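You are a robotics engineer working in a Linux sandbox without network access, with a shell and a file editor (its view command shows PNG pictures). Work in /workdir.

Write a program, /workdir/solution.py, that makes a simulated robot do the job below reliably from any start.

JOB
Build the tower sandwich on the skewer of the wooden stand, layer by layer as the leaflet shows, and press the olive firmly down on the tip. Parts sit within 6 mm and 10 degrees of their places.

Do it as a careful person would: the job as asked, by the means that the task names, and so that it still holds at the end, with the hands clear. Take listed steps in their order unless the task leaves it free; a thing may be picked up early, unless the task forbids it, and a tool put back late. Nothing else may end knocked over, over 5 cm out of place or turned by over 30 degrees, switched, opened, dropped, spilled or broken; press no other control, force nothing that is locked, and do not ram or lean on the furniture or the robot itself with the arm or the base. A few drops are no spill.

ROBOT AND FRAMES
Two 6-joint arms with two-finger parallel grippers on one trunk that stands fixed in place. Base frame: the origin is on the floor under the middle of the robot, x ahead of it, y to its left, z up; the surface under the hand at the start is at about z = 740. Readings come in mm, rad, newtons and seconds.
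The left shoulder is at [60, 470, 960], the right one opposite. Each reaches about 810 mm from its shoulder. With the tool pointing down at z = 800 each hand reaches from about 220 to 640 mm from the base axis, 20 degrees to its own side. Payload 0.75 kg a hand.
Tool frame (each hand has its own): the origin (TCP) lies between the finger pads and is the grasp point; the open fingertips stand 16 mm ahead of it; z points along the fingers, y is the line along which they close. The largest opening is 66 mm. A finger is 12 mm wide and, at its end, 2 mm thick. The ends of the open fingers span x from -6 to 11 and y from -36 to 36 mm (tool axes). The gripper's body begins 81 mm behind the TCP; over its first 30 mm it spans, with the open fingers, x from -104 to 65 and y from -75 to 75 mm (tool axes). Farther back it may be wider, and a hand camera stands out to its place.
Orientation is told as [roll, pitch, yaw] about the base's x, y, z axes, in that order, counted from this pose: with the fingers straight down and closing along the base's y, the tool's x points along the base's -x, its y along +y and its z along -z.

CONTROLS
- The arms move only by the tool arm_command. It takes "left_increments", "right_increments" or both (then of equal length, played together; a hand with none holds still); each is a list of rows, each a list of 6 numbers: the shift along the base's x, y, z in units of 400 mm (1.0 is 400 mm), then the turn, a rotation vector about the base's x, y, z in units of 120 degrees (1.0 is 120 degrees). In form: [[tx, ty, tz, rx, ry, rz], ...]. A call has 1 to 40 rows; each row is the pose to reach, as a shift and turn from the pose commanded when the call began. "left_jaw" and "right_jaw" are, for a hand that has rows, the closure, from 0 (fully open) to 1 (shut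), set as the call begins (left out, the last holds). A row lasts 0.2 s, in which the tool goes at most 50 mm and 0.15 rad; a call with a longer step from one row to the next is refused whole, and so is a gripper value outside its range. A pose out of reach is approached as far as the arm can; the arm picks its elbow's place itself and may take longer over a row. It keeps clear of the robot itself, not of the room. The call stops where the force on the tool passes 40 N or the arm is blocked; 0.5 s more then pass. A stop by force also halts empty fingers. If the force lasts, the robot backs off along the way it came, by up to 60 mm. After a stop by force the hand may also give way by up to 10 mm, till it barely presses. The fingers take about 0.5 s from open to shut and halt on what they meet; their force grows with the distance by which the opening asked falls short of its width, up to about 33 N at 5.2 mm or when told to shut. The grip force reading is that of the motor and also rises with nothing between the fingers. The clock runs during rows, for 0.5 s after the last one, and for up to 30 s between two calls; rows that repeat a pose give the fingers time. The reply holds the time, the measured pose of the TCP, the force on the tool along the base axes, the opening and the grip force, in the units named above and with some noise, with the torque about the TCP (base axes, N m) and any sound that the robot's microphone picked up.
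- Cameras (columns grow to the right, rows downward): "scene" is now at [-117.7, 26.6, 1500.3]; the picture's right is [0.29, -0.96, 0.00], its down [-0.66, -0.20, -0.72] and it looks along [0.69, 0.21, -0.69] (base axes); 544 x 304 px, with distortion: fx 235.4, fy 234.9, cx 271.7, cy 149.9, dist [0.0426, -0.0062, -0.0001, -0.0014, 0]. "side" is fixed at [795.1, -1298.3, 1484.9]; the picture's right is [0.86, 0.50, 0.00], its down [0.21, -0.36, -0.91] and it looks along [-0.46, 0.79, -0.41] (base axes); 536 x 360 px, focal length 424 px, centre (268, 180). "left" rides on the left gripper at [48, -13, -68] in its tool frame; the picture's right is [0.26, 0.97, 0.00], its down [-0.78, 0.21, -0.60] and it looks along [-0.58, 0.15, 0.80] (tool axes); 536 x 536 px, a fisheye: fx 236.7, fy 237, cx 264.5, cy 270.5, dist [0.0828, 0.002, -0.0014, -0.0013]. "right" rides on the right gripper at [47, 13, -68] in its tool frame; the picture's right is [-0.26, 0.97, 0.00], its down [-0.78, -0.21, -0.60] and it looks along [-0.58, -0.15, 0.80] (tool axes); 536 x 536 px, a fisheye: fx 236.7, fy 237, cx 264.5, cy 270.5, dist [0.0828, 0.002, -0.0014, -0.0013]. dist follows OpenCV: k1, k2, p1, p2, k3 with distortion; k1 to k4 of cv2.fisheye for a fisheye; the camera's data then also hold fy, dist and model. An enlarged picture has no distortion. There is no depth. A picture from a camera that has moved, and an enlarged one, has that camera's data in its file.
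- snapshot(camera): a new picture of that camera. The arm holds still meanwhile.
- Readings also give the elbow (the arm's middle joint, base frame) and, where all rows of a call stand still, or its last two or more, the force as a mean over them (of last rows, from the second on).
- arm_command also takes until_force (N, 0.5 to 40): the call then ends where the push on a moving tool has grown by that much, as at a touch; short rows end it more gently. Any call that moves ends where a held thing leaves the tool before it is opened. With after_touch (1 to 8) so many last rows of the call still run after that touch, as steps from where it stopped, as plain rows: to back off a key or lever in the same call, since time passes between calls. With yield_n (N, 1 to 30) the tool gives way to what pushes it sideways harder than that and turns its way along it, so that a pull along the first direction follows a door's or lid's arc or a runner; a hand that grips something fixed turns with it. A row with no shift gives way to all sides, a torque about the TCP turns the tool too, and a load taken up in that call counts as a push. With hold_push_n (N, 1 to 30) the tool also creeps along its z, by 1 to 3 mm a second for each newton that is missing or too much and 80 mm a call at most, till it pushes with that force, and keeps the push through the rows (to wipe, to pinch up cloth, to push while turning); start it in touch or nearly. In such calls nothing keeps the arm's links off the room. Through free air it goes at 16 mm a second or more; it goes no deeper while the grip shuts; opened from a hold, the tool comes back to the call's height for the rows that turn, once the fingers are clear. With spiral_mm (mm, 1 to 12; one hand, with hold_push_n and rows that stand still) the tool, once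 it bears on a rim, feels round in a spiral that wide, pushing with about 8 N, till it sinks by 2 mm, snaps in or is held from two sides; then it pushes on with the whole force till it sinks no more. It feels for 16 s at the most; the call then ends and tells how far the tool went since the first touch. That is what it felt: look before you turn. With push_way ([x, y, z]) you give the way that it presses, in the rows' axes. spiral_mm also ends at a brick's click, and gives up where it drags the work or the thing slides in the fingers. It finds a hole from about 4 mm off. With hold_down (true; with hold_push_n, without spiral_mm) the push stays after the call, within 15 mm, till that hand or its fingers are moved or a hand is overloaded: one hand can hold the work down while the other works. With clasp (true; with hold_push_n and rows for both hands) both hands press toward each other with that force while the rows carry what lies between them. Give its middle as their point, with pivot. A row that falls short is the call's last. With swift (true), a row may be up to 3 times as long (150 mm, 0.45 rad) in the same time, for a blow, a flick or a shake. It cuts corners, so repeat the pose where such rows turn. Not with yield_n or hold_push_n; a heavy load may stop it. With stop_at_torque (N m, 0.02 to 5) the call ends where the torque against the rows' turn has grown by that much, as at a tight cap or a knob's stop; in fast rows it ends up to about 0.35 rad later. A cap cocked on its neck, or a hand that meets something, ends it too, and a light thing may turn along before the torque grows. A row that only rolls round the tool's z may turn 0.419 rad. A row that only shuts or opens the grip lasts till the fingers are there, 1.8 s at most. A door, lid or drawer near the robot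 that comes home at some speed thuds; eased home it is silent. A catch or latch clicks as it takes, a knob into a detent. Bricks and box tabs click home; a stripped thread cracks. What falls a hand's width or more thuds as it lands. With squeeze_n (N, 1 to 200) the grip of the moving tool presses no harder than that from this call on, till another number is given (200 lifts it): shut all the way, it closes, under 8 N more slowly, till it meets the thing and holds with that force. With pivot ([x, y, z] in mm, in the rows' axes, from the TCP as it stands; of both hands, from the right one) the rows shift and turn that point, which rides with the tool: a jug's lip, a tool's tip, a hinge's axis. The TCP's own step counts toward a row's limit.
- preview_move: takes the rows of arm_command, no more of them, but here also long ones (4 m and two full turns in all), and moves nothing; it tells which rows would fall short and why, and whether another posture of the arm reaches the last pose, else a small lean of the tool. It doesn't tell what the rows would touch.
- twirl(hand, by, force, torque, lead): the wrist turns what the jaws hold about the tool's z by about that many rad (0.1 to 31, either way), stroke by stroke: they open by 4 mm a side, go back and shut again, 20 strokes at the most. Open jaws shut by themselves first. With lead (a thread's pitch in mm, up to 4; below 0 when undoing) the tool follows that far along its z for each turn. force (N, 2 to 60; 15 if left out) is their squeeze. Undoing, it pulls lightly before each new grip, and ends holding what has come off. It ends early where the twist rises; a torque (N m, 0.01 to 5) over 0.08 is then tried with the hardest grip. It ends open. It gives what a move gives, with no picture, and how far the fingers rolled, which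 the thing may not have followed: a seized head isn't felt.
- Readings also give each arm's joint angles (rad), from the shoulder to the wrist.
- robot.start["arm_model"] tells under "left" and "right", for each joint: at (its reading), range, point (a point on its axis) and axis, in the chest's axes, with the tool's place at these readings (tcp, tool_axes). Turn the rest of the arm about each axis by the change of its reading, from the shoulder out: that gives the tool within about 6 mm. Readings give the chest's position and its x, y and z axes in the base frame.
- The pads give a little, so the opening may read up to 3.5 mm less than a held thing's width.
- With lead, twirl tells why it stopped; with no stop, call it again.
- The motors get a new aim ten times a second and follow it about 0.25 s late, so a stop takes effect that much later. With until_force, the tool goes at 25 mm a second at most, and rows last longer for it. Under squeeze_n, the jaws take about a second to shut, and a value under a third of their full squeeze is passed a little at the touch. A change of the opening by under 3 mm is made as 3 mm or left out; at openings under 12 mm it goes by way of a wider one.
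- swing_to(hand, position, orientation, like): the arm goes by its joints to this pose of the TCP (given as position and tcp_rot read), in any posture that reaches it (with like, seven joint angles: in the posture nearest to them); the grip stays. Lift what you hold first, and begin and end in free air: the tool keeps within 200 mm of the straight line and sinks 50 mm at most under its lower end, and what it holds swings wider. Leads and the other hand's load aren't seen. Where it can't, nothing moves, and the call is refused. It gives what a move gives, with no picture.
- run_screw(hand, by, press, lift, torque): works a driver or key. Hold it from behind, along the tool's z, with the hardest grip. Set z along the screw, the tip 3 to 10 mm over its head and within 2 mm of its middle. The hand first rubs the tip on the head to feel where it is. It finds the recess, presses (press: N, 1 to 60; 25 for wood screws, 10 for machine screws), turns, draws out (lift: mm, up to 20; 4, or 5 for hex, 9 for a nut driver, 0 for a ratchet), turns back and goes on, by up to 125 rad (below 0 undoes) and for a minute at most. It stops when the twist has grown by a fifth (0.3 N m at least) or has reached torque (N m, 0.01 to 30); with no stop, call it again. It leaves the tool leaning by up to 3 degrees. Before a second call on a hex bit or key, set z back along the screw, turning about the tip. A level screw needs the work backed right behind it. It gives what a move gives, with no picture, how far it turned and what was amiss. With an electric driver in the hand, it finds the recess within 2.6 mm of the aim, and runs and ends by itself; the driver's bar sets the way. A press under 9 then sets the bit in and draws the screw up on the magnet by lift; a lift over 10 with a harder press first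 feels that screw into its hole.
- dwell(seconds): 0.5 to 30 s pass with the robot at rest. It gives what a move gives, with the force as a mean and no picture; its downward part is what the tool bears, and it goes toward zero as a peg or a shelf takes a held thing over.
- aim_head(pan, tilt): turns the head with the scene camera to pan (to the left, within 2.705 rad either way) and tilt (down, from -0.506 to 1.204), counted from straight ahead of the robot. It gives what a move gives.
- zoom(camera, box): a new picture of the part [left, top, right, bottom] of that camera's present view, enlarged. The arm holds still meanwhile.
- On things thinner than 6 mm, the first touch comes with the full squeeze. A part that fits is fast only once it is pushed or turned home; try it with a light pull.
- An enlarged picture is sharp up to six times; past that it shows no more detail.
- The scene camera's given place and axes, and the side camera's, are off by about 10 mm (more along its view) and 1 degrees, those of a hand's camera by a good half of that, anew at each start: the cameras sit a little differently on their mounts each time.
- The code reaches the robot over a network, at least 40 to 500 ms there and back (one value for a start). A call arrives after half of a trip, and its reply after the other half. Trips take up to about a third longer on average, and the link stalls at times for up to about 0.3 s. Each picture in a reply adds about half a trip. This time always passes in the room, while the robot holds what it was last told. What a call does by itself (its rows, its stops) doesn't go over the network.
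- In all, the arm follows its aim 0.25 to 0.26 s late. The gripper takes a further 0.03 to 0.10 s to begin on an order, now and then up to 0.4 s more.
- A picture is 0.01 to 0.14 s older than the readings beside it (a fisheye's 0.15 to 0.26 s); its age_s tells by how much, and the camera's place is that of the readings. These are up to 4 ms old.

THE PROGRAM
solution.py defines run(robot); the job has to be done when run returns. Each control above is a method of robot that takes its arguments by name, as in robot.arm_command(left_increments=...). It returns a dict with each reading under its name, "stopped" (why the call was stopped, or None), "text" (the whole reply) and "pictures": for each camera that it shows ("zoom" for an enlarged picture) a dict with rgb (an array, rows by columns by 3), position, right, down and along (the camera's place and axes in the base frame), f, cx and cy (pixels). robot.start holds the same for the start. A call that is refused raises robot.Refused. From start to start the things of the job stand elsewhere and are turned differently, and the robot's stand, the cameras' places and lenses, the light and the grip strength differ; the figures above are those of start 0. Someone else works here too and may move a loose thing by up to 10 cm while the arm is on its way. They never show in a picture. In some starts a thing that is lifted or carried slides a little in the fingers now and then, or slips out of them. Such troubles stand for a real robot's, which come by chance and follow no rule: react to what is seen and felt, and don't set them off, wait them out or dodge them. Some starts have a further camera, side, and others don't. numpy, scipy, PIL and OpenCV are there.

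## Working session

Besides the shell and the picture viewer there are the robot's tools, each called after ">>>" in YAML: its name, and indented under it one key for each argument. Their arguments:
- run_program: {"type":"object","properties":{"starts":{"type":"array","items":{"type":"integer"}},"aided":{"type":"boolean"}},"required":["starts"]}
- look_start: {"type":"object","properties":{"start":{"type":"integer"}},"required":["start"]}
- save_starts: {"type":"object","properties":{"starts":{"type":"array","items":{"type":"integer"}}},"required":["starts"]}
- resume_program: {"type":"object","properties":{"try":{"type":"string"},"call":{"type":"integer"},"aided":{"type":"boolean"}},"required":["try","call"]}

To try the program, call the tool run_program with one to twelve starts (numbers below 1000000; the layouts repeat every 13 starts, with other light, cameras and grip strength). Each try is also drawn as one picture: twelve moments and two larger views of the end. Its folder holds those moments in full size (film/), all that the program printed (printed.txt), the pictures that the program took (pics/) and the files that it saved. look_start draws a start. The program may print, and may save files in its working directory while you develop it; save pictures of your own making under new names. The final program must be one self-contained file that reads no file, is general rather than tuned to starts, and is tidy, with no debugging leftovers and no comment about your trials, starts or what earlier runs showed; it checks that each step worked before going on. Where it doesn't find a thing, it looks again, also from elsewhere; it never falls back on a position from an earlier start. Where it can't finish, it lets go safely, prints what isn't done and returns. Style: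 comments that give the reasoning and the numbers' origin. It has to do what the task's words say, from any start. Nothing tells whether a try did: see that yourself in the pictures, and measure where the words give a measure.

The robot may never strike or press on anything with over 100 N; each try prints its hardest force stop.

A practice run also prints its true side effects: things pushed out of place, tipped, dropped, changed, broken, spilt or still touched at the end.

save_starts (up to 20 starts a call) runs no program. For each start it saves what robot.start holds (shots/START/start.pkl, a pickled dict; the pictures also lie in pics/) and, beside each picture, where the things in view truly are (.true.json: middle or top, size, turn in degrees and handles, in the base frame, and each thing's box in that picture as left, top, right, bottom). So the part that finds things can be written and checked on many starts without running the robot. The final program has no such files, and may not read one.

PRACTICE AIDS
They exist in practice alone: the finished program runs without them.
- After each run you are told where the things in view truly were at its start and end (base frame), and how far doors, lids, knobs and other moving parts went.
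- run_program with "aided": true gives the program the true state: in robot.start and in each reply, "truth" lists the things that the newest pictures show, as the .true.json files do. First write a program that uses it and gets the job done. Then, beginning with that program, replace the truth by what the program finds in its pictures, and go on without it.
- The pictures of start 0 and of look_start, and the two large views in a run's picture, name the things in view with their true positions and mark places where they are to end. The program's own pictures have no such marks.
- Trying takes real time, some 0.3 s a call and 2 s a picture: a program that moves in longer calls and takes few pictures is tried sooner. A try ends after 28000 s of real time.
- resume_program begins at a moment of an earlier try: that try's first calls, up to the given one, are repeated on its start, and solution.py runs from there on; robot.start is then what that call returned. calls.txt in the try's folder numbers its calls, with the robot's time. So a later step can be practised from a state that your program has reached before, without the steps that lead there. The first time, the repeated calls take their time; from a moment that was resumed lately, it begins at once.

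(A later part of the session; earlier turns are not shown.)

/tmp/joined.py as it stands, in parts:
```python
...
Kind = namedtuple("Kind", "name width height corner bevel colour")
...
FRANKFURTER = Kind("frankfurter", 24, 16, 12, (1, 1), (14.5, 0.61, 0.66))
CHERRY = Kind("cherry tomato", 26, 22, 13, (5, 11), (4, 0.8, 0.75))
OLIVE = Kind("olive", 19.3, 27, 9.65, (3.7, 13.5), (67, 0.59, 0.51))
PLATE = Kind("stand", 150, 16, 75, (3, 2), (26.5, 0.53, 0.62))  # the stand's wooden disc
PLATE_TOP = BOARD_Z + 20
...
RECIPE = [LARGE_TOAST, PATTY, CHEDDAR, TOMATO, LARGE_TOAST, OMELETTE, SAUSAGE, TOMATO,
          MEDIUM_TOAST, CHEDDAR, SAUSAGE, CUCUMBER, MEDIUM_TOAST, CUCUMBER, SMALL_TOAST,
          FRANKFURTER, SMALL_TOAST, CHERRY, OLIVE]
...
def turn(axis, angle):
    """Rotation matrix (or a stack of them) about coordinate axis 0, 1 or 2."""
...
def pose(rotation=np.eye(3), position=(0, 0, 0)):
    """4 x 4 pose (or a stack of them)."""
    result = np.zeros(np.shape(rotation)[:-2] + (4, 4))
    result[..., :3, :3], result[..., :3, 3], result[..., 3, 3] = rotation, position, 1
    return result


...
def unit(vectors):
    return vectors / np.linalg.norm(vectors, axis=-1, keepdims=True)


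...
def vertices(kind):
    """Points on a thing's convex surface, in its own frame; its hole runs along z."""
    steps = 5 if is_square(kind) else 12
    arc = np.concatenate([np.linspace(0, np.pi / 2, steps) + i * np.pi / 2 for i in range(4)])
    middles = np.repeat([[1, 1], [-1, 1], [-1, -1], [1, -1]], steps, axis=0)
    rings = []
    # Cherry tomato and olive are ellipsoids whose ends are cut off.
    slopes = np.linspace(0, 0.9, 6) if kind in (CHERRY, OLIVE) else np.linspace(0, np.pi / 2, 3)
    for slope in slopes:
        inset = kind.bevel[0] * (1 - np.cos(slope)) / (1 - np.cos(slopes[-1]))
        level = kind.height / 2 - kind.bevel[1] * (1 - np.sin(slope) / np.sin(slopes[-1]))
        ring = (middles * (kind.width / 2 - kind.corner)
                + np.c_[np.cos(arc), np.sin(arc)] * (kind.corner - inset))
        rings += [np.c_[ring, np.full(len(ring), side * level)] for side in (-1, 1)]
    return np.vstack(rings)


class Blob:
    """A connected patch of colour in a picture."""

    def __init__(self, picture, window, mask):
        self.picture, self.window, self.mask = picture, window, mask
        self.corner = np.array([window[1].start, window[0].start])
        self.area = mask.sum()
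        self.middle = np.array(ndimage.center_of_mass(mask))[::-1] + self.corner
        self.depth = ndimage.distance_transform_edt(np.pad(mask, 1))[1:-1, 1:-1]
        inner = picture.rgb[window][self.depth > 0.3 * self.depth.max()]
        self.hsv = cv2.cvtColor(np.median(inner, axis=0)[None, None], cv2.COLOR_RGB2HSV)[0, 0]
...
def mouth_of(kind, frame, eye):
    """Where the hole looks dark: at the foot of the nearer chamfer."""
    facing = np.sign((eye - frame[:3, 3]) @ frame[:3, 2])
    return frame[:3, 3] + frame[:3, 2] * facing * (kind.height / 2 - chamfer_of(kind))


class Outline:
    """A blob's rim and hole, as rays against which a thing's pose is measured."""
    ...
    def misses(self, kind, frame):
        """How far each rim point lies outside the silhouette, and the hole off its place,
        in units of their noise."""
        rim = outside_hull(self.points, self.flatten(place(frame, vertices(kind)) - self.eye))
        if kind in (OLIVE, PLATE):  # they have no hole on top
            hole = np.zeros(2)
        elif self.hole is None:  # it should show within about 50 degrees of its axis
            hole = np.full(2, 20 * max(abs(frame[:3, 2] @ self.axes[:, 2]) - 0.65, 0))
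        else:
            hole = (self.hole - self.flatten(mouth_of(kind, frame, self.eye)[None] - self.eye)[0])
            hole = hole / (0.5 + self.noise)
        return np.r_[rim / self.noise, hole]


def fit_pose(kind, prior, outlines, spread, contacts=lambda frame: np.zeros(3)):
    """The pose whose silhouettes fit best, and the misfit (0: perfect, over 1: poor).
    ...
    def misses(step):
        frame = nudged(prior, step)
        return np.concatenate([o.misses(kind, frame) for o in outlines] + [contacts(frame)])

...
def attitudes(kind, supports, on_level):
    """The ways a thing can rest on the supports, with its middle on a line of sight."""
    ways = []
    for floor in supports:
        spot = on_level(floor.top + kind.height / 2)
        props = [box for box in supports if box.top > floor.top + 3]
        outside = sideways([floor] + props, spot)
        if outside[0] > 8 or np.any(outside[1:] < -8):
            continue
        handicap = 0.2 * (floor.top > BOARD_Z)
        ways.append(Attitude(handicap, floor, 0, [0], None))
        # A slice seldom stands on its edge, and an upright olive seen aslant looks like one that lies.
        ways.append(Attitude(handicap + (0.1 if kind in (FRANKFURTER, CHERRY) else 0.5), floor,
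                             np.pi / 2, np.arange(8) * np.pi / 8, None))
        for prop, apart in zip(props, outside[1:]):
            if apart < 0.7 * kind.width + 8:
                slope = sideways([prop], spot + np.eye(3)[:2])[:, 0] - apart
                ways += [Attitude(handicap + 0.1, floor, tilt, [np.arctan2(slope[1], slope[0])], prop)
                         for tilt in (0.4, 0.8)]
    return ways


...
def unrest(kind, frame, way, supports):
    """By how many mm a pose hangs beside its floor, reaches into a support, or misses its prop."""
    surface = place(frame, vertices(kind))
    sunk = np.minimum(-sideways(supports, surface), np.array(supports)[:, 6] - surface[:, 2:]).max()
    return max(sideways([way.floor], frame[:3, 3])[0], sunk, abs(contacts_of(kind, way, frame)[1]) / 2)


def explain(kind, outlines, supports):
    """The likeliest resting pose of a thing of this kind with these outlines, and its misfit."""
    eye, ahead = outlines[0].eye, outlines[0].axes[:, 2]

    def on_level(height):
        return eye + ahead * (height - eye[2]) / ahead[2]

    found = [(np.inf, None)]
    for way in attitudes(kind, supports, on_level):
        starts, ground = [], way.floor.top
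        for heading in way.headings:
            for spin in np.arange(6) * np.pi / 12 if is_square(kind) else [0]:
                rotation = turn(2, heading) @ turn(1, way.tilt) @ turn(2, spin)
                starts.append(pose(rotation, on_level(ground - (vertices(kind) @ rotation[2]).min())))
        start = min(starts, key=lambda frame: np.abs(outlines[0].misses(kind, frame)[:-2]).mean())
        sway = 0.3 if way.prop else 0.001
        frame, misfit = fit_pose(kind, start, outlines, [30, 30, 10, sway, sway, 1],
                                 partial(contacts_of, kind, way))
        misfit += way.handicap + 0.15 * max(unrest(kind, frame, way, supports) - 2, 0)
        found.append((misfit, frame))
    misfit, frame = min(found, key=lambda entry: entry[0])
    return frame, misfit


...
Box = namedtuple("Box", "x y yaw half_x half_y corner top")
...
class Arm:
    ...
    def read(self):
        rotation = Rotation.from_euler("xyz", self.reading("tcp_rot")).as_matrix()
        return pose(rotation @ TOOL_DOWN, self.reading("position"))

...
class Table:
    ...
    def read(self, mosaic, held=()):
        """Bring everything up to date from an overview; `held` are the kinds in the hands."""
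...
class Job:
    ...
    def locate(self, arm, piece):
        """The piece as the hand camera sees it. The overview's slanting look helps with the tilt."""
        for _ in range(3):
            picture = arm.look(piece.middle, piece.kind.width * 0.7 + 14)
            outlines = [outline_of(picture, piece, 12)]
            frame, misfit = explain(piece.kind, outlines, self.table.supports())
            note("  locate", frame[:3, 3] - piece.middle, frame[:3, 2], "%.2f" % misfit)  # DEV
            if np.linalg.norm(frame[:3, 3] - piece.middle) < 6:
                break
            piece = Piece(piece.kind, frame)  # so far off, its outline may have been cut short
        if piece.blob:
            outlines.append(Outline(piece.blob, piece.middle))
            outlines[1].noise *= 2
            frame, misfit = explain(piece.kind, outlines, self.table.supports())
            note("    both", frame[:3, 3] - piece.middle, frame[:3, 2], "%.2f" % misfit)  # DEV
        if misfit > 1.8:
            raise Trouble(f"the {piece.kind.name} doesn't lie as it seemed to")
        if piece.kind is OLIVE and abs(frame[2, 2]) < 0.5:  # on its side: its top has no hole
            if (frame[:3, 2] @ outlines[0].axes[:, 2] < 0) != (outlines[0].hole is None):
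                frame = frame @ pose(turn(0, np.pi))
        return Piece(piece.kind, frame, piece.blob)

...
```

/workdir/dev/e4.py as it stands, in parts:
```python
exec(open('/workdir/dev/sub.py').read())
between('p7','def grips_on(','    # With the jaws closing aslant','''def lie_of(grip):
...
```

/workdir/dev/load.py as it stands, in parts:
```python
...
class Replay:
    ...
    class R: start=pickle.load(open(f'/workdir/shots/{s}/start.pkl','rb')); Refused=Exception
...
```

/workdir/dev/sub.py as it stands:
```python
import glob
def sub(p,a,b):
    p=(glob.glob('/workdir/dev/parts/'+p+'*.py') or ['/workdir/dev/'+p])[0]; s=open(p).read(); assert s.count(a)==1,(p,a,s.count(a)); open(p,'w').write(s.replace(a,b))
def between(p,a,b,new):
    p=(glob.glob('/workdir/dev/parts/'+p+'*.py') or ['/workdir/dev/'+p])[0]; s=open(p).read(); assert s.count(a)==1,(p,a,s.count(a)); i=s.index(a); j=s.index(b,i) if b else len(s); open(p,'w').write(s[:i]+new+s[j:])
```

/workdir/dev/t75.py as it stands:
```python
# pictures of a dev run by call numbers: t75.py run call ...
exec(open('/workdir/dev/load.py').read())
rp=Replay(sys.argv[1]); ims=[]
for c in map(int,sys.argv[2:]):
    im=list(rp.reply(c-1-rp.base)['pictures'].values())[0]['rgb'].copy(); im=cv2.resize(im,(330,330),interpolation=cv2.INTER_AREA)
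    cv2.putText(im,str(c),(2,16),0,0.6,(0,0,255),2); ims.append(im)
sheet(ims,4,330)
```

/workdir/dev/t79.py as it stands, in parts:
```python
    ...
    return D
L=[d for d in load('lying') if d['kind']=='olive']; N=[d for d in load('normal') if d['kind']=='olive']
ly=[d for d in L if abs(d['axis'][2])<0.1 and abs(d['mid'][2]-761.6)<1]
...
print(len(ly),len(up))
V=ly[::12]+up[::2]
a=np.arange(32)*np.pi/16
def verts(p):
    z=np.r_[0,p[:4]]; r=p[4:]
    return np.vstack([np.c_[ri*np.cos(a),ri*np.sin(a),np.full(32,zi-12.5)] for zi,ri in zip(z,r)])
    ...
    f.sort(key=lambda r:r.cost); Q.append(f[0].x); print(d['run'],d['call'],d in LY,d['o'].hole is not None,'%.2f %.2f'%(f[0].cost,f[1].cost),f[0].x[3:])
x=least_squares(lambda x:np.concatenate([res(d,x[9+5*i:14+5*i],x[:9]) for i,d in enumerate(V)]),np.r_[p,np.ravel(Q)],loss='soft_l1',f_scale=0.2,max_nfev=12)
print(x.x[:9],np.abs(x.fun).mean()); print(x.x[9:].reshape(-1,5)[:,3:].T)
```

```bash
cd /workdir && sed -e "s/=='olive'/=='cherry tomato'/g" -e 's/761.6/765/' -e 's/V=ly\[::12\]+up\[::2\]/V=ly+up[::2]/' -e 's/z=np.r_\[0,p\[:4\]\]; r=p\[4:\]/z=np.r_[0,p[:5]]; r=p[5:]/' -e 's/zi-12.5/zi-11/' -e 's/p=np.array(\[5.3.*\]); Q/p=np.array([3.5,8.5,13.5,18.5,22,8,11,12.8,12.8,11,8]); Q/' -e 's/x\[9+5\*i:14+5\*i\],x\[:9\]/x[11+5*i:16+5*i],x[:11]/' -e 's/x.x\[:9\]/x.x[:11]/' -e 's/x.x\[9:\]/x.x[11:]/' dev/t79.py > dev/t80.py && python3 dev/t80.py | tail -50
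```

```text
10 36
055_start1005 974 True True 5.90 14.33 [-1.65  0.06]
055_start1007 512 True True 3.00 3.00 [-0.   -0.42]
055_start1009 1328 True True 2.07 2.07 [0.   0.01]
055_start1010 634 True True 0.54 5.77 [-0.03  0.02]
055_start1012 832 True False 0.67 0.67 [ 0.  -0.1]
055_start1012 858 True False 0.63 0.63 [ 0.   -0.09]
055_start1012 884 True False 0.93 0.93 [-0.   -0.15]
055_start1012 910 True False 0.61 0.61 [ 0.   -0.09]
055_start1012 960 True False 0.80 0.80 [ 0.   -0.11]
055_start1012 1012 True False 0.56 0.56 [-0.   -0.08]
039_start507 855 False True 0.38 0.38 [ 0.   -0.02]
039_start509 692 False True 0.33 0.33 [ 0.   -0.01]
039_start511 720 False True 0.21 0.21 [ 0.   -0.03]
039_start513 707 False True 0.39 0.39 [ 0.   -0.04]
040_start515 689 False True 0.30 0.30 [-0.   -0.01]
040_start516 857 False True 0.37 0.37 [ 0.   -0.02]
040_start518 699 False True 0.25 0.25 [0.   0.02]
040_start520 833 False True 0.29 0.29 [ 0.   -0.02]
041_start622 679 False True 0.21 0.21 [-0.    0.01]
041_start624 843 False True 0.35 0.35 [ 0.   -0.03]
041_start626 705 False True 0.18 0.18 [ 0.   -0.01]
047_start801 691 False True 0.22 0.22 [0. 0.]
047_start803 767 False True 0.33 0.33 [ 0.   -0.01]
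047_start805 693 False True 0.23 0.23 [-0. -0.]
047_start807 688 False True 0.38 0.38 [0. 0.]
054_start1009 708 False True 0.45 0.45 [0.   0.02]
054_start1011 850 False True 0.40 0.40 [ 0.   -0.02]
054_start1014 881 False True 0.38 0.38 [0. 0.]
[ 3.92  9.37 12.4  17.14 21.79  7.62 11.1  12.91 12.84 11.72  7.73] 0.1031225914563581
[[-1.81  0.   -0.03 -0.02  0.    0.01  0.    0.01  0.01 -0.   -0.   -0.    0.    0.   -0.    0.    0.    0.   -0.    0.    0.    0.   -0.   -0.   -0.    0.   -0.    0.  ]
 [ 0.03 -0.47  0.02  0.04 -0.01 -0.01 -0.04 -0.01 -0.02 -0.01 -0.01 -0.   -0.   -0.02 -0.01 -0.01  0.03 -0.01  0.03 -0.02  0.01  0.02  0.    0.02  0.02  0.    0.    0.01]]
```

```bash
cd /workdir && cp -r dev/parts dev/parts_c13b && cat > /tmp/e.py <<'EOF'
exec(open('/workdir/dev/sub.py').read())
sub('p0','''CHERRY = Kind("cherry tomato", 26, 22, 13, (5, 11), (4, 0.8, 0.75))
OLIVE = Kind("olive", 19.3, 27, 9.65, (3.7, 13.5), (67, 0.59, 0.51))
''','''CHERRY = Kind("cherry tomato", 26, 22, 13, None, (4, 0.8, 0.75))
OLIVE = Kind("olive", 19.4, 24.5, 9.7, None, (67, 0.59, 0.51))
# These two bulge instead: their radius at some heights over the underside.
BULGES = {CHERRY: {0: 7.7, 4.4: 11.5, 9.5: 12.9, 12.5: 12.9, 17.6: 11.5, 22: 7.7},
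          OLIVE: {0: 6.7, 5.7: 9.1, 12.1: 9.7, 18.8: 9, 24.5: 5.5}}
''')
between('p3','''    rings = []
    # Cherry''','''

class Blob''','''    if kind in BULGES:
        rings = [(kind.corner - radius, level - kind.height / 2) for level, radius in BULGES[kind].items()]
    else:
        rings = [(kind.bevel[0] * (1 - np.cos(a)), side * (kind.height / 2 - kind.bevel[1] * (1 - np.sin(a))))
                 for a in (0, np.pi / 4, np.pi / 2) for side in (-1, 1)]
    core, outward = middles * (kind.width / 2 - kind.corner), np.c_[np.cos(arc), np.sin(arc)]
    return np.vstack([np.c_[core + outward * (kind.corner - inset), np.full(len(arc), level)]
                      for inset, level in rings])
''')
sub('p3','''    """Where the hole looks dark: at the foot of the nearer chamfer."""
    facing = np.sign((eye - frame[:3, 3]) @ frame[:3, 2])
''','''    """Where the hole looks dark: at the foot of the nearer chamfer. The olive's only opens below."""
    facing = -1 if kind is OLIVE else np.sign((eye - frame[:3, 3]) @ frame[:3, 2])
''')
sub('p3','''        if kind in (OLIVE, PLATE):  # they have no hole on top
            hole = np.zeros(2)
        elif self.hole is None:  # it should show within about 50 degrees of its axis
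            hole = np.full(2, 20 * max(abs(frame[:3, 2] @ self.axes[:, 2]) - 0.65, 0))
''','''        if kind is PLATE:
            hole = np.zeros(2)
        elif self.hole is None:  # it should show within about 50 degrees of its axis
            inward = unit(frame[:3, 3] - mouth_of(kind, frame, self.eye))
            hole = np.full(2, 20 * max(inward @ self.axes[:, 2] - 0.65, 0))
''')
sub('p3','np.arange(8) * np.pi / 8, None))','np.arange(16) * np.pi / 8, None))')
between('p3','''        start = min(starts, key''','''    misfit, frame = min(found''','''        start = min(starts, key=lambda frame: np.abs(outlines[0].misses(kind, frame)) @ outlines[0].weights)
        # An olive on its side rocks by 0.1 rad, and its ends only differ by a millimetre.
        rocks = kind is OLIVE and way.tilt > 1
        sway = 0.3 if way.prop else 0.03 if rocks else 0.001
        for start in [start] + [start @ pose(turn(0, np.pi))] * rocks:
            frame, misfit = fit_pose(kind, start, outlines, [30, 30, 10, sway, sway, 1],
                                     partial(contacts_of, kind, way))
            misfit += way.handicap + 0.15 * max(unrest(kind, frame, way, supports) - 2, 0)
            found.append((misfit, frame))
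''')
sub('pa','''        if piece.kind is OLIVE and abs(frame[2, 2]) < 0.5:  # on its side: its top has no hole
            if (frame[:3, 2] @ outlines[0].axes[:, 2] < 0) != (outlines[0].hole is None):
                frame = frame @ pose(turn(0, np.pi))
''','')
EOF
python3 /tmp/e.py && grep -n "mouth_of" dev/parts/*.py && cat > dev/t81.py <<'EOF'
exec(open('/workdir/dev/load.py').read())
kinds={k.name:k for k in RECIPE}
def load(n):
    D=pickle.load(open(f'/workdir/dev/out/{n}.pkl','rb'))
    for d in D:
        o=Outline.__new__(Outline); o.__dict__=d['o']; d['o']=o; d['supports']=[Box(*b) for b in d['supports']]
    return D
D=load(sys.argv[1]); R=[]
for i,d in enumerate(D):
    f,m=explain(kinds[d['kind']],[d['o']],d['supports']); R.append((f,m))
    d['new']=(f,m)
pickle.dump(R,open(f'/workdir/dev/out/{sys.argv[1]}_fit.pkl','wb'))
for k in ('olive','cherry tomato','frankfurter'):
    for lying in (0,1):
        x=[(d['misfit'],d['new'][1],np.linalg.norm(d['new'][0][:2,3]-d['mid'][:2])) for d in D if d['kind']==k and (abs(d['new'][0][2,2])<0.5)==lying]
        if x: print(k,lying,len(x),'median',np.median(x,0),'max',np.max(x,0))
ch=[i for i,d in enumerate(D) if abs(d['new'][0][:3,2]@d['axis'])<0.9]
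print('changed',[(i,D[i]['kind'][:3],D[i]['axis'],D[i]['misfit'],D[i]['new'][0][:3,2],round(D[i]['new'][1],2)) for i in ch][:0],len(ch))
for i in ch[:60]: print(i,D[i]['run'],D[i]['call'],D[i]['kind'][:3],D[i]['axis'],D[i]['misfit'],D[i]['new'][0][:3,2],round(D[i]['new'][1],2))
EOF
python3 dev/t81.py normal; python3 dev/t81.py lying
```

```text
dev/parts/p3_shapes.py:114:def mouth_of(kind, frame, eye):
dev/parts/p3_shapes.py:148:            inward = unit(frame[:3, 3] - mouth_of(kind, frame, self.eye))
dev/parts/p3_shapes.py:151:            hole = (self.hole - self.flatten(mouth_of(kind, frame, self.eye)[None] - self.eye)[0])
dev/parts/p5_calib.py:9:    return mouth_of(piece.kind, piece.frame, piece.middle + UP)
olive 0 48 median [0.14 0.66 1.8 ] max [ 1.55  3.33 11.97]
olive 1 6 median [1.46 0.84 2.84] max [1.64 1.67 3.26]
cherry tomato 0 5 median [0.15 3.85 3.33] max [0.2  4.06 7.91]
cherry tomato 1 31 median [0.15 3.52 2.89] max [0.29 4.06 5.23]
frankfurter 0 34 median [0.63 2.47 3.69] max [ 1.09  3.15 11.35]
frankfurter 1 8 median [1.07 1.23 6.76] max [ 1.6   2.83 10.57]
changed [] 35
5 039_start508 698 che [-0.  0.  1.] 0.09 [1.   0.09 0.  ] 3.52
8 039_start509 692 che [-0.  0.  1.] 0.14 [ 0.99 -0.13 -0.  ] 3.79
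11 039_start510 744 che [-0.  0.  1.] 0.15 [ 1.    0.09 -0.  ] 3.47
16 039_start511 720 che [-0.  0.  1.] 0.22 [-0.19 -0.98 -0.  ] 3.62
19 039_start512 748 che [-0.  0.  1.] 0.2 [ 0.98  0.22 -0.  ] 3.57
22 039_start513 707 che [-0.  0.  1.] 0.24 [ 0.13 -0.99  0.  ] 3.5
25 040_start514 729 che [-0.  0.  1.] 0.29 [-1.   -0.09  0.  ] 3.75
28 040_start515 689 che [-0.  0.  1.] 0.11 [ 1.   -0.08 -0.  ] 3.45
29 040_start515 691 che [-0.  0.  1.] 0.22 [ 0.99 -0.11  0.  ] 3.33
32 040_start516 857 che [-0.  0.  1.] 0.16 [ 0.99 -0.12  0.  ] 3.53
40 040_start518 699 che [0. 0. 1.] 0.05 [-0.1   0.99 -0.  ] 3.55
43 040_start519 698 che [0. 0. 1.] 0.12 [0.2  0.98 0.  ] 3.45
47 040_start520 833 che [-0.  0.  1.] 0.15 [-0.09  1.    0.  ] 3.45
50 041_start621 792 che [-0.  0.  1.] 0.17 [ 0.14 -0.99 -0.  ] 3.49
56 041_start623 683 che [-0.  0.  1.] 0.06 [-0.19 -0.98 -0.  ] 3.59
60 041_start624 843 che [-0.  0.  1.] 0.17 [-0.1  1.  -0. ] 3.46
63 041_start625 689 che [-0.  0.  1.] 0.15 [ 1.    0.09 -0.  ] 3.41
66 041_start626 705 che [-0.  0.  1.] 0.08 [ 1.  -0.1  0. ] 3.4
69 041_start627 753 che [-0. -0.  1.] 0.07 [ 0.99  0.11 -0.  ] 3.54
72 047_start801 691 che [-0.  0.  1.] 0.08 [ 0.11 -0.99  0.  ] 3.44
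75 047_start802 845 che [-0.  0.  1.] 0.12 [-0.13  0.99  0.  ] 3.47
81 047_start803 767 che [-0.  0.  1.] 0.19 [ 0.98  0.22 -0.  ] 3.45
84 047_start804 720 che [0. 0. 1.] 0.05 [-0.06  1.    0.  ] 3.66
87 047_start805 693 che [0. 0. 1.] 0.13 [-0.21 -0.98  0.  ] 3.52
95 047_start807 688 che [-0.  0.  1.] 0.15 [1.   0.09 0.  ] 3.56
98 054_start1008 761 che [-0.  0.  1.] 0.23 [ 0.99 -0.11 -0.  ] 3.53
104 054_start1010 864 che [-0.  0.  1.] 0.1 [-0.12  0.99 -0.  ] 3.61
110 054_start1011 850 che [-0.  0.  1.] 0.2 [-0.98 -0.21  0.  ] 3.51
113 054_start1012 731 che [ 0. -0.  1.] 0.18 [ 0.98 -0.19 -0.  ] 4.06
119 054_start1012 852 oli [ 1.    0.01 -0.  ] 1.4 [0. 0. 1.] 2.49
121 054_start1012 885 oli [0.89 0.46 0.  ] 1.55 [0. 0. 1.] 2.28
122 054_start1012 888 oli [ 0.89  0.46 -0.  ] 0.84 [-0.  0.  1.] 1.65
124 054_start1014 818 fra [-0. -0.  1.] 0.75 [-0.98 -0.2   0.  ] 2.83
126 054_start1014 881 che [-0.  0.  1.] 0.09 [-0.99  0.14 -0.  ] 3.64
130 054_start1027 862 che [-0.  0.  1.] 0.1 [ 0.99 -0.12  0.  ] 3.52Traceback (most recent call last):
  File "/workdir/dev/t81.py", line 15, in <module>
    x=[(d['misfit'],d['new'][1],np.linalg.norm(d['new'][0][:2,3]-d['mid'][:2])) for d in D if d['kind']==k and (abs(d['new'][0][2,2])<0.5)==lying]
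                                                                                                                    ~~~~~~~~~~~^^^^^
TypeError: 'NoneType' object is not subscriptable
```

```bash
cd /workdir && sed -i "s/d\['supports'\]=\[Box(\*b) for b in d\['supports'\]\]/d['supports']=[Box(*b) for j,b in enumerate(d['supports']) if j<3 or np.hypot(b[0]-d['mid'][0],b[1]-d['mid'][1])>17]/" dev/t81.py && sed -i "s/d\['new'\]=(f,m)/d['new']=(np.eye(4) if f is None else f,m)/" dev/t81.py && python3 dev/t81.py normal; python3 dev/t81.py lying
```

```text
olive 0 45 median [0.14 0.11 1.75] max [0.92 0.52 9.45]
olive 1 9 median [1.44 0.78 2.76] max [ 1.64  1.   13.64]
cherry tomato 0 36 median [0.15 0.11 1.79] max [0.29 0.17 4.03]
frankfurter 0 35 median [0.63 0.63 2.  ] max [ 1.09  1.08 11.35]
frankfurter 1 7 median [1.07 1.07 6.64] max [ 1.6   1.56 10.57]
changed [] 0
olive 0 32 median [0.12 0.07 1.32] max [1.37 1.35 2.53]
olive 1 370 median [1.35 0.74 4.44] max [ 1.81  1.41 13.6 ]
cherry tomato 0 9 median [0.13 0.12 2.23] max [0.2  0.15 3.81]
cherry tomato 1 29 median [0.55 0.32 2.57] max [ 1.12  0.77 11.1 ]
frankfurter 0 11 median [0.76 0.76 2.18] max [ 2.29  2.3  15.57]
frankfurter 1 7 median [0.99 0.76 7.06] max [ 2.33  1.42 10.97]
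changed [] 15
130 055_start1007 453 fra [0.01 1.   0.  ] 1.12 [-0.91  0.42  0.  ] 1.42
137 055_start1007 566 oli [0.54 0.55 0.64] 1.01 [0.64 0.75 0.14] 0.35
139 055_start1007 570 oli [-0.  0.  1.] 1.36 [0.64 0.77 0.08] 0.24
243 055_start1009 1244 fra [-0.33  0.94 -0.  ] 2.33 [0.74 0.67 0.  ] 0.76
358 055_start1010 632 che [ 0. -0.  1.] 0.71 [ 0.99 -0.16  0.  ] 0.66
420 055_start1012 733 fra [-0.76  0.65  0.  ] 2.29 [ 0. -0.  1.] 2.3
424 055_start1012 805 che [ 0. -0.  1.] 1.02 [ 0.35  0.94 -0.  ] 0.5
426 055_start1012 828 che [-0. -0.  1.] 1.0 [ 0.93  0.37 -0.  ] 0.63
429 055_start1012 854 che [ 0. -0.  1.] 1.12 [ 0.32 -0.95  0.  ] 0.5
432 055_start1012 880 che [ 0. -0.  1.] 1.02 [ 0.93  0.36 -0.  ] 0.54
435 055_start1012 906 che [ 0. -0.  1.] 1.1 [ 0.32 -0.95  0.  ] 0.39
438 055_start1012 931 che [-0. -0.  1.] 1.01 [ 0.94  0.35 -0.  ] 0.59
440 055_start1012 956 che [ 0. -0.  1.] 1.09 [-0.32  0.95 -0.  ] 0.41
443 055_start1012 981 che [-0.  0.  1.] 0.96 [ 0.94  0.35 -0.  ] 0.64
445 055_start1012 1008 che [-0. -0.  1.] 0.86 [ 0.16  0.99 -0.  ] 0.39
```

```bash
cd /workdir && cat > dev/t82.py <<'EOF'
exec(open('/workdir/dev/load.py').read())
D=pickle.load(open('/workdir/dev/out/lying.pkl','rb')); R=pickle.load(open('/workdir/dev/out/lying_fit.pkl','rb'))
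ok=bad=0; angs=[]; ds=[]
for i in range(1,len(D)):
    a,b=D[i-1],D[i]
    if a['run']==b['run'] and 0<b['call']-a['call']<=3 and a['kind']==b['kind']=='olive' and abs(R[i][0][2,2])<0.5:
        c=R[i-1][0][:3,2]@R[i][0][:3,2]
        if c>0.8: ok+=1; angs.append(np.arccos(min(c,1))); ds.append(np.linalg.norm(R[i-1][0][:3,3]-R[i][0][:3,3]))
        else: bad+=1; print(i,b['run'],b['call'],R[i-1][0][:3,2],R[i][0][:3,2],'%.2f %.2f'%(R[i-1][1],R[i][1]),a['o']['hole'] is not None,b['o']['hole'] is not None)
print(ok,bad,np.percentile(angs,[50,90,100]),np.percentile(ds,[50,90,100]))
m=np.array([r[1] for d,r in zip(D,R) if d['kind']=='olive' and abs(r[0][2,2])<0.5]); print(np.percentile(m,[5,50,90,99]))
EOF
python3 dev/t82.py
```

```text
328 055_start1010 212 [-0.04  1.    0.05] [ 0.08 -0.97  0.22] 0.80 0.62 True False
340 055_start1010 361 [-0. -0.  1.] [ 0.95  0.3  -0.02] 1.35 0.85 False False
168 2 [0.05 0.08 0.09] [1.39 2.32 2.92]
[0.59 0.74 0.97 1.27]
```

```bash
cd /workdir && python3 dev/t75.py 055_start1010 210 212 359 361; sed -n '/^ 208/,/^ 225/p;/^ 35[0-9]/,/^ 366/p' runs/055_start1010/log.txt | cut -c1-150
```

```text
 357   found olive at (551, 256, 765) tilt 0.00
 357 table 0 [498.69 139.88] 89.2 19 []
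 357 LAYER olive at (551, 256, 765) tilt 0.00 [-0. -0.  1.] left lean -0.7 cost 0.1  
 359   locate [ 3.99  2.65 -0.  ] [-0.  0.  1.] 1.37
 359     both [ 3.91  2.37 -0.02] [-0.  0.  1.] 0.92
 361   locate [ 1.99  0.01 -3.83] [ 0.96  0.29 -0.  ] 1.37
 361     both [ 1.97  0.   -3.83] [ 0.96  0.29 -0.  ] 1.03
 361 <run_path>.Trouble: the olive can't be gripped as planned < take:1930
 370 table 0 [498.69 139.89] 89.2 19 []
 370 LAYER olive at (557, 258, 762) tilt 1.57 [ 0.96  0.29 -0.  ] left lean -0.3 cost 18.9 RELAY ASLIES
 372   locate [0.46 0.05 0.  ] [ 0.96  0.29 -0.  ] 1.35
 372     both [ 0.44  0.05 -0.  ] [ 0.96  0.29 -0.  ] 1.04
 374   at grip [ 0.82  0.46  1.47 -0.07 -0.47 -0.13]
 376   set down at [372.68 150.   761.65] 170
 381 found LAID [0.17 0.98 0.  ]
 391   found olive at (372, 155, 762) tilt 1.57
 391 table 0 [498.69 139.89] 89.2 19 []
 391 LAYER olive at (372, 155, 762) tilt 1.57 [0.06 1.   0.  ] left lean -0.7 cost 6.4 RELAY 
 393   locate [1.44 0.66 0.  ] [0.14 0.99 0.  ] 0.67
 393     both [ 1.41  0.57 -0.03] [0.15 0.99 0.  ] 0.86
 395   locate [-0.18 -2.24  0.02] [ 0.17  0.99 -0.  ] 1.19
 395     both [-0.2 -2.2 -0. ] [ 0.17  0.99 -0.  ] 1.13
 397   at grip [-0.28  0.07  0.24  0.04 -0.3  -0.24]
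 399   set down at [372.68 150.   761.65] -160
 404 found LAID [-0.94 -0.34  0.  ]
 413   found olive at (369, 150, 766) tilt 0.00
 413 table 0 [498.69 139.88] 89.2 19 []
 413 LAYER olive at (369, 150, 766) tilt 0.00 [0. 0. 1.] left lean -0.7 cost 0.0  
 415   locate [ 3.31  0.57 -3.87] [ 0.94  0.33 -0.  ] 1.30
 415     both [ 3.26  0.6  -3.87] [ 0.95  0.33 -0.  ] 1.01
 417   locate [0.64 0.94 0.01] [ 0.93  0.37 -0.  ] 1.35
 417     both [-3.54 -0.6   3.87] [0. 0. 1.] 0.91
 419   locate [ 4.1   1.55 -3.86] [0.94 0.34 0.  ] 1.28
 419     both [ 3.92  1.46 -3.87] [ 0.94  0.34 -0.  ] 1.01
 419 <run_path>.Trouble: the olive can't be gripped as planned < take:1930
 428 table 0 [498.68 139.88] 89.2 19 []
 428 LAYER olive at (372, 152, 762) tilt 1.57 [ 0.94  0.34 -0.  ] left lean -0.8 cost 7.5 RELAY 
 430   locate [ 0.88 -0.37  0.02] [0.93 0.37 0.  ] 0.71
 430     both [ 0.8  -0.38  0.  ] [0.93 0.36 0.  ] 0.76
 432   locate [-1.3  -0.97 -0.  ] [0.94 0.34 0.  ] 1.27
 432     both [-1.32 -0.91 -0.  ] [ 0.94  0.33 -0.  ] 1.04
 434   at grip [ 0.49 -0.72 -0.23 -0.08 -0.07 -0.29]
 436   set down at [372.68 150.   761.65] -160
 441 found LAID [-0.94 -0.34  0.  ]
 450 table 0 [498.68 139.88] 89.2 19 []
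 450 LAYER olive at (373, 150, 762) tilt 1.57 [-0.94 -0.34  0.  ] left lean -0.7 cost 6.4 RELAY 
 452   locate [-0.19  1.53 -0.01] [ 0.95  0.31 -0.  ] 1.33
 454   at grip [ 0.59 -0.27  1.2  -0.16 -0.14 -0.1 ]
 456   set down at [372.68 150.   765.5 ] 80
 461 found LAID [0. 0. 1.]
 470   found olive at (370, 147, 765) tilt 0.00
 470 table 0 [498.7  139.88] 89.2 19 []
 470 LAYER olive at (370, 147, 765) tilt 0.00 [-0. -0.  1.] left lean -0.7 cost 0.0  
 472   locate [ 1.79  0.01 -0.02] [-0.  0.  1.] 0.11
 472     both [ 1.77  0.03 -0.03] [-0.  0.  1.] 0.18
 474   at grip [-0.14  0.52  0.35 -0.17 -0.31  0.01]
 477   held [-0.2 -0.3] 0.62 swing -0.0 0.00 width 18.8 4.0
 477 found FETCHED olive 6
 478 DROP olive [479.26   8.7  785.94]
 488   found olive at (476, 8, 762) tilt 1.57
 488 table 0 [498.68 139.88] 89.2 19 []
 488 LAYER olive at (476, 8, 762) tilt 1.57 [-0.67  0.75  0.  ] right lean -0.55 cost 17.5 RELAY ASLIES
 491   locate [ 1.52 -1.44 -0.01] [-0.51  0.86  0.  ] 1.39
 491     both [ 1.02 -0.66 -0.02] [-0.53  0.85 -0.  ] 1.14
 493   at grip [ 0.7  -0.56 -0.95 -0.16  0.2   0.23]
 495   set down at [397.68 -25.   761.65] 170
 500 found LAID [-0.17 -0.98  0.  ]
 510   found olive at (398, -24, 762) tilt 1.57
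 510 table 0 [498.68 139.89] 89.2 19 []
 510 LAYER olive at (398, -24, 762) tilt 1.57 [ 0.05  1.   -0.  ] left lean -0.7 cost 6.4 RELAY 
 512   locate [ 1.12 -0.08  0.04] [ 0.12  0.99 -0.  ] 0.75
 512     both [ 1.1  -0.08  0.03] [ 0.12  0.99 -0.  ] 0.83
 514   at grip [-0.2  -0.5   0.27  0.14 -0.06  0.04]
 516   set down at [372.68 150.   765.5 ] 80
 522 found LAID [0. 0. 1.]
 531   found olive at (371, 150, 765) tilt 0.00
 531 table 0 [498.68 139.88] 89.2 19 []
 531 LAYER olive at (371, 150, 765) tilt 0.00 [-0. -0.  1.] left lean -0.7 cost 0.0  
 533   locate [ 1.75  0.24 -0.02] [-0.  0.  1.] 0.10
 533     both [ 1.73  0.24 -0.03] [-0.  0.  1.] 0.17
 535   at grip [ 0.14  0.45 -0.59 -0.09 -0.08  0.2 ]
 538   held [-0.2  -0.45] 0.64 swing -0.0 0.00 width 18.8 4.3
 538 found FETCHED olive 2
 539 DROP olive [438.07  -1.24 799.65]
 549   found olive at (401, -15, 762) tilt 1.57
 549 table 0 [498.68 139.88] 89.2 19 []
 549 LAYER frankfurter at (352, 530, 760) tilt 0.00 [ 0. -0.  1.] left lean -0.7 cost 0.0  
 551   locate [0.86 0.83 0.05] [0. 0. 1.] 0.80
 551     both [0.66 0.66 0.02] [0. 0. 1.] 0.51
 553   at grip [ 0.4   0.22  0.09  0.05 -0.07 -0.01]
 556   held [0.75 0.85] 0.68 swing -2.1 0.33 width 20.8 3.5
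 556 found FETCHED frankfurter 0
 558 DROP frankfurter [507.12 -47.58 780.23]
 568   found frankfurter at (507, -49, 764) tilt 1.57
 568 table 0 [498.68 139.88] 89.2 19 []
 568 LAYER frankfurter at (507, -49, 764) tilt 1.57 [-0.98  0.21 -0.  ] right lean -0.8 cost 7.1 RELAY 
 570   locate [0.63 0.51 0.04] [-0.97  0.24  0.  ] 0.99
 570     both [0.53 0.35 0.03] [-0.96  0.26  0.  ] 0.61
 572   at grip [ 0.12 -0.48  0.19 -0.07 -0.2  -0.16]
 574   set down at [472.68   0.   760.  ] -90
 580 found LAID [0. 0. 1.]
 589   found frankfurter at (472, 0, 760) tilt 0.00
 589 table 0 [498.69 139.89] 89.2 19 []
 589 LAYER frankfurter at (472, 0, 760) tilt 0.00 [ 0. -0.  1.] left lean -0.66 cost 0.3  
 592   locate [ 0.56 -0.77  0.02] [ 0. -0.  1.] 0.53
 592     both [ 0.56 -0.71  0.02] [ 0. -0.  1.] 0.36
 594   at grip [-0.74 -0.12  0.39  0.07  0.02 -0.27]
 597   held [0.45 0.1 ] 0.68 swing 0.9 0.79 width 20.8 3.9
 597 found FETCHED frankfurter 1
 599   [short: row 2 (row 2: the arm is stretched; short by 5.0 mm and 0.122 rad)]
 601 DROP frankfurter [572.15 243.67 797.72]
 611   found frankfurter at (576, 255, 760) tilt 0.00
 611 table 0 [498.68 139.88] 89.2 19 []
 611 LAYER cherry tomato at (403, 35, 763) tilt 0.00 [-0. -0.  1.] left lean -0.7 cost 0.1  
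 613   locate [ 0.16  0.2  -0.02] [-0.  0.  1.] 0.12
 613     both [ 0.16  0.19 -0.02] [-0.  0.  1.] 0.15
 616   at grip [-1.    0.12 -0.31  0.12  0.04 -0.18]
 619   held [-0.6  1.3] 0.73 swing 1.5 0.83 width 24.8 3.6
 619 found FETCHED cherry tomato 0
 620 DROP cherry tomato [512.5   16.47 792.06]
 630   found cherry tomato at (504, -8, 765) tilt 1.57
 630 table 0 [498.68 139.89] 89.2 19 []
 630 LAYER cherry tomato at (504, -8, 765) tilt 1.57 [ 0.29  0.96 -0.  ] right lean -0.7 cost 6.1 RELAY 
 632   locate [ 1.88  3.13 -1.97] [ 0. -0.  1.] 0.71
 632     both [ 0.24 -0.02 -0.03] [-0.99  0.15 -0.  ] 0.46
 634   locate [0.75 0.86 0.03] [-0.97  0.23 -0.  ] 0.42
 634     both [0.7  0.83 0.03] [-0.97  0.23 -0.  ] 0.38
 637   at grip [ 0.56  1.02  0.33  0.03  0.02 -0.08]
 639   set down at [397.68  75.   763.  ] -150
 645 found LAID [0. 0. 1.]
 655   found cherry tomato at (395, 71, 763) tilt 0.00
 655 table 0 [498.67 139.89] 89.2 19 []
 655 LAYER cherry tomato at (395, 71, 763) tilt 0.00 [-0. -0.  1.] left lean -0.7 cost 0.0  
 658   locate [ 0.16 -0.74 -0.02] [-0.  0.  1.] 0.12
 658     both [ 0.16 -0.71 -0.02] [-0.  0.  1.] 0.17
 660   at grip [-0.16  0.93 -0.31 -0.15  0.02 -0.18]
 663   held [-0.3  0.1] 0.73 swing 1.0 0.76 width 24.8 3.0
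 663 found FETCHED cherry tomato 1
 664 DROP cherry tomato [454.33  28.23 796.45]
 674   found cherry tomato at (453, 46, 765) tilt 1.57
 674 table 0 [498.7 139.9] 89.2 19 []
 674 LAYER olive at (401, -15, 762) tilt 1.57 [0.07 1.   0.  ] left lean -0.8 cost 7.9 RELAY 
 676   locate [ 1.4  -0.37  0.05] [ 0.22  0.97 -0.  ] 0.82
 676     both [ 1.36 -0.32  0.04] [ 0.22  0.97 -0.  ] 0.93
 678   at grip [ 0.47 -0.68  1.42 -0.43 -0.39 -0.08]
 680   set down at [372.68 150.   765.5 ] 100
 686 found LAID [0. 0. 1.]
 695   found olive at (369, 152, 765) tilt 0.00
 695 table 0 [498.69 139.88] 89.2 19 []
 695 LAYER olive at (369, 152, 765) tilt 0.00 [-0. -0.  1.] left lean -0.7 cost 0.0  
 697   locate [ 2.    0.24 -0.02] [-0.  0.  1.] 0.17
 697     both [ 1.97  0.25 -0.03] [-0.  0.  1.] 0.21
 699   at grip [ 0.13  0.09  0.35  0.05 -0.05 -0.2 ]
 702   held [-0.5  -0.75] 0.73 swing -0.0 0.00 width 18.8 4.0
 702 found FETCHED olive 1
 703 DROP olive [471.34 -22.33 786.87]
 713   found olive at (467, -15, 762) tilt 1.57
 713 table 0 [498.69 139.89] 89.2 19 []
 713 LAYER olive at (467, -15, 762) tilt 1.57 [-0.89  0.46  0.  ] left lean 1.17 cost 14.3 RELAY 
 716   locate [ 1.16 -0.81 -0.01] [-0.85  0.52  0.  ] 1.42
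 716     both [ 0.65 -0.5  -0.02] [-0.86  0.51  0.  ] 1.09
 716 <run_path>.Trouble: the olive can't be gripped as planned < take:1930
 726 table 0 [498.68 139.89] 89.2 19 []
 726 LAYER olive at (468, -15, 762) tilt 1.57 [ 0.86 -0.51 -0.  ] right lean -0.55 cost 17.3 RELAY ASLIES
 728   locate [ 0.7  -0.25  0.01] [-0.85  0.53  0.  ] 1.41
 728     both [-0.34  0.37  0.01] [-0.86  0.51  0.  ] 1.07
 730   at grip [-0.98 -0.35 -0.44  0.02  0.33 -0.16]
 732   set down at [372.68  50.   761.65] -170
 738 found LAID [ 0.17 -0.98  0.  ]
 748   found olive at (373, 48, 762) tilt 1.57
 748 table 0 [498.68 139.89] 89.2 19 []
 748 LAYER olive at (373, 48, 762) tilt 1.57 [-0.11  0.99 -0.  ] left lean -0.7 cost 6.4 RELAY 
 750   locate [ 1.75 -1.53 -0.  ] [-0.19  0.98  0.  ] 1.38
 750     both [ 1.53 -1.32 -0.01] [-0.17  0.99  0.  ] 1.22
 752   at grip [ 0.13 -0.1   0.38 -0.21 -0.25  0.09]
 754   set down at [372.68 150.   765.5 ] 80
 760 found LAID [0. 0. 1.]
 769   found olive at (369, 148, 765) tilt 0.00
 769 table 0 [498.68 139.88] 89.2 19 []
 769 LAYER olive at (369, 148, 765) tilt 0.00 [-0. -0.  1.] left lean -0.7 cost 0.0  
 771   locate [ 2.17 -0.01 -0.02] [-0.  0.  1.] 0.22
 771     both [ 2.11  0.03 -0.03] [-0.  0.  1.] 0.26
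 773   at grip [ 0.69  0.18  0.88 -0.06  0.02  0.05]
 776   held [-0.35 -0.  ] 0.73 swing -0.0 0.00 width 17.6 6.7
 776 found FETCHED olive 3
 777 DROP olive [458.89 -19.38 777.46]
 787   found olive at (453, -13, 762) tilt 1.57
 787 table 0 [498.69 139.88] 89.2 19 []
 787 LAYER olive at (453, -13, 762) tilt 1.57 [-0.8   0.59  0.  ] left lean 1.17 cost 14.7 RELAY 
 790   locate [ 1.93 -1.37 -0.01] [-0.72  0.69 -0.  ] 1.42
 790     both [ 1.81 -1.24 -0.03] [-0.73  0.68  0.  ] 1.12
 790 <run_path>.Trouble: the olive can't be gripped as planned < take:1930
 800 table 0 [498.7  139.89] 89.2 19 []
 800 LAYER olive at (454, -14, 762) tilt 1.57 [ 0.73 -0.68 -0.  ] right lean 1.17 cost 15.4 RELAY 
 802   locate [-0.03  1.11  0.02] [-0.71  0.7  -0.  ] 1.81
 802     both [-0.09  1.08 -0.  ] [-0.72  0.69 -0.  ] 1.34
 802 <run_path>.Trouble: the olive can't be gripped as planned < take:1930
 811 table 0 [498.68 139.89] 89.2 19 []
 811 LAYER olive at (454, -13, 762) tilt 1.57 [-0.72  0.69 -0.  ] right lean -0.55 cost 18.2 RELAY ASLIES
 814   locate [ 0.1  -1.06  0.02] [-0.71  0.7   0.  ] 1.37
 814     both [-0.59 -0.41  0.01] [-0.73  0.68 -0.  ] 1.12
 817   at grip [-0.95  0.73 -1.47  0.16  0.17  0.  ]
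 819   set down at [372.68  50.   761.65] -170
 824 found LAID [ 0.17 -0.98  0.  ]
 834   found olive at (373, 49, 762) tilt 1.57
 834 table 0 [498.7  139.89] 89.2 19 []
 834 LAYER olive at (373, 49, 762) tilt 1.57 [-0.39  0.92 -0.  ] left lean -0.7 cost 7.0 RELAY 
 836   locate [0.61 0.87 0.04] [-0.29  0.96 -0.  ] 0.74
 836     both [0.59 0.85 0.03] [-0.28  0.96 -0.  ] 0.85
 839   at grip [-0.76  0.08 -0.6   0.14 -0.17 -0.58]
 841   set down at [372.68 150.   765.5 ] 70
 846 found LAID [0. 0. 1.]
 855   found olive at (370, 150, 765) tilt 0.00
 855 table 0 [498.69 139.88] 89.2 19 []
 855 LAYER olive at (370, 150, 765) tilt 0.00 [-0. -0.  1.] left lean -0.7 cost 0.0  
 857   locate [ 2.23  0.07 -0.02] [-0.  0.  1.] 0.13
 857     both [ 2.2   0.09 -0.03] [-0.  0.  1.] 0.23
 859   at grip [ 0.8  -0.99  1.48 -0.49 -0.39 -0.09]
 862   held [-0.05 -0.3 ] 0.73 swing 0.0 0.00 width 17.2 7.3
 862 found FETCHED olive 4
 863 DROP olive [489.01  13.29 779.16]
 873   found olive at (480, 14, 765) tilt 0.00
 873 table 0 [498.68 139.88] 89.2 19 []
 873 LAYER olive at (480, 14, 765) tilt 0.00 [-0.  0.  1.] left lean -0.55 cost 1.4  
 875   locate [ 3.98  0.18 -3.86] [1.   0.07 0.  ] 1.40
 875     both [ 3.95  0.17 -3.86] [ 1.    0.07 -0.  ] 1.04
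 875 <run_path>.Trouble: the olive can't be gripped as planned < take:1930
 884 table 0 [498.68 139.88] 89.2 19 []
 884 LAYER olive at (484, 14, 762) tilt 1.57 [-1.   -0.07  0.  ] right lean -0.7 cost 16.7 RELAY ASLIES
 886   locate [-0.09 -0.51  0.  ] [1.   0.02 0.  ] 1.44
 886     both [-0.26 -0.48  0.  ] [1.   0.02 0.  ] 1.06
 889   at grip [ 0.16 -0.98 -1.01  0.02 -0.06 -0.05]
 891   set down at [372.68  75.   761.65] -90
 896 found LAID [ 1. -0.  0.]
 905   found olive at (370, 76, 766) tilt 0.00
 905 table 0 [498.7 139.9] 89.2 19 []
 905 LAYER olive at (370, 76, 766) tilt 0.00 [ 0. -0.  1.] left lean -0.7 cost 0.0  
 907   locate [ 2.65  0.06 -3.86] [ 1.    0.02 -0.  ] 1.36
 907     both [ 2.49  0.1  -3.86] [ 1.    0.01 -0.  ] 1.01
 909   locate [-0.19  0.77  0.04] [1.   0.04 0.  ] 0.66
 909     both [-0.27  0.74  0.05] [1.   0.04 0.  ] 0.65
 911   at grip [-0.64  0.7  -0.76  0.13  0.01 -0.12]
 914   held [-0.95  1.05] 0.66 swing -0.0 0.00 width 17.2 6.5
 914 found FETCHED olive 2
 915 DROP olive [525.83 -43.86 783.93]Traceback (most recent call last):
  File "/workdir/dev/t75.py", line 5, in <module>
    im=list(rp.reply(c-1-rp.base)['pictures'].values())[0]['rgb'].copy(); im=cv2.resize(im,(330,330),interpolation=cv2.INTER_AREA)
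       ~~~~~~~~~~~~~~~~~~~~~~~~~~~~~~~~~~~~~~~~~~~~~~~~^^^
IndexError: list index out of range
```

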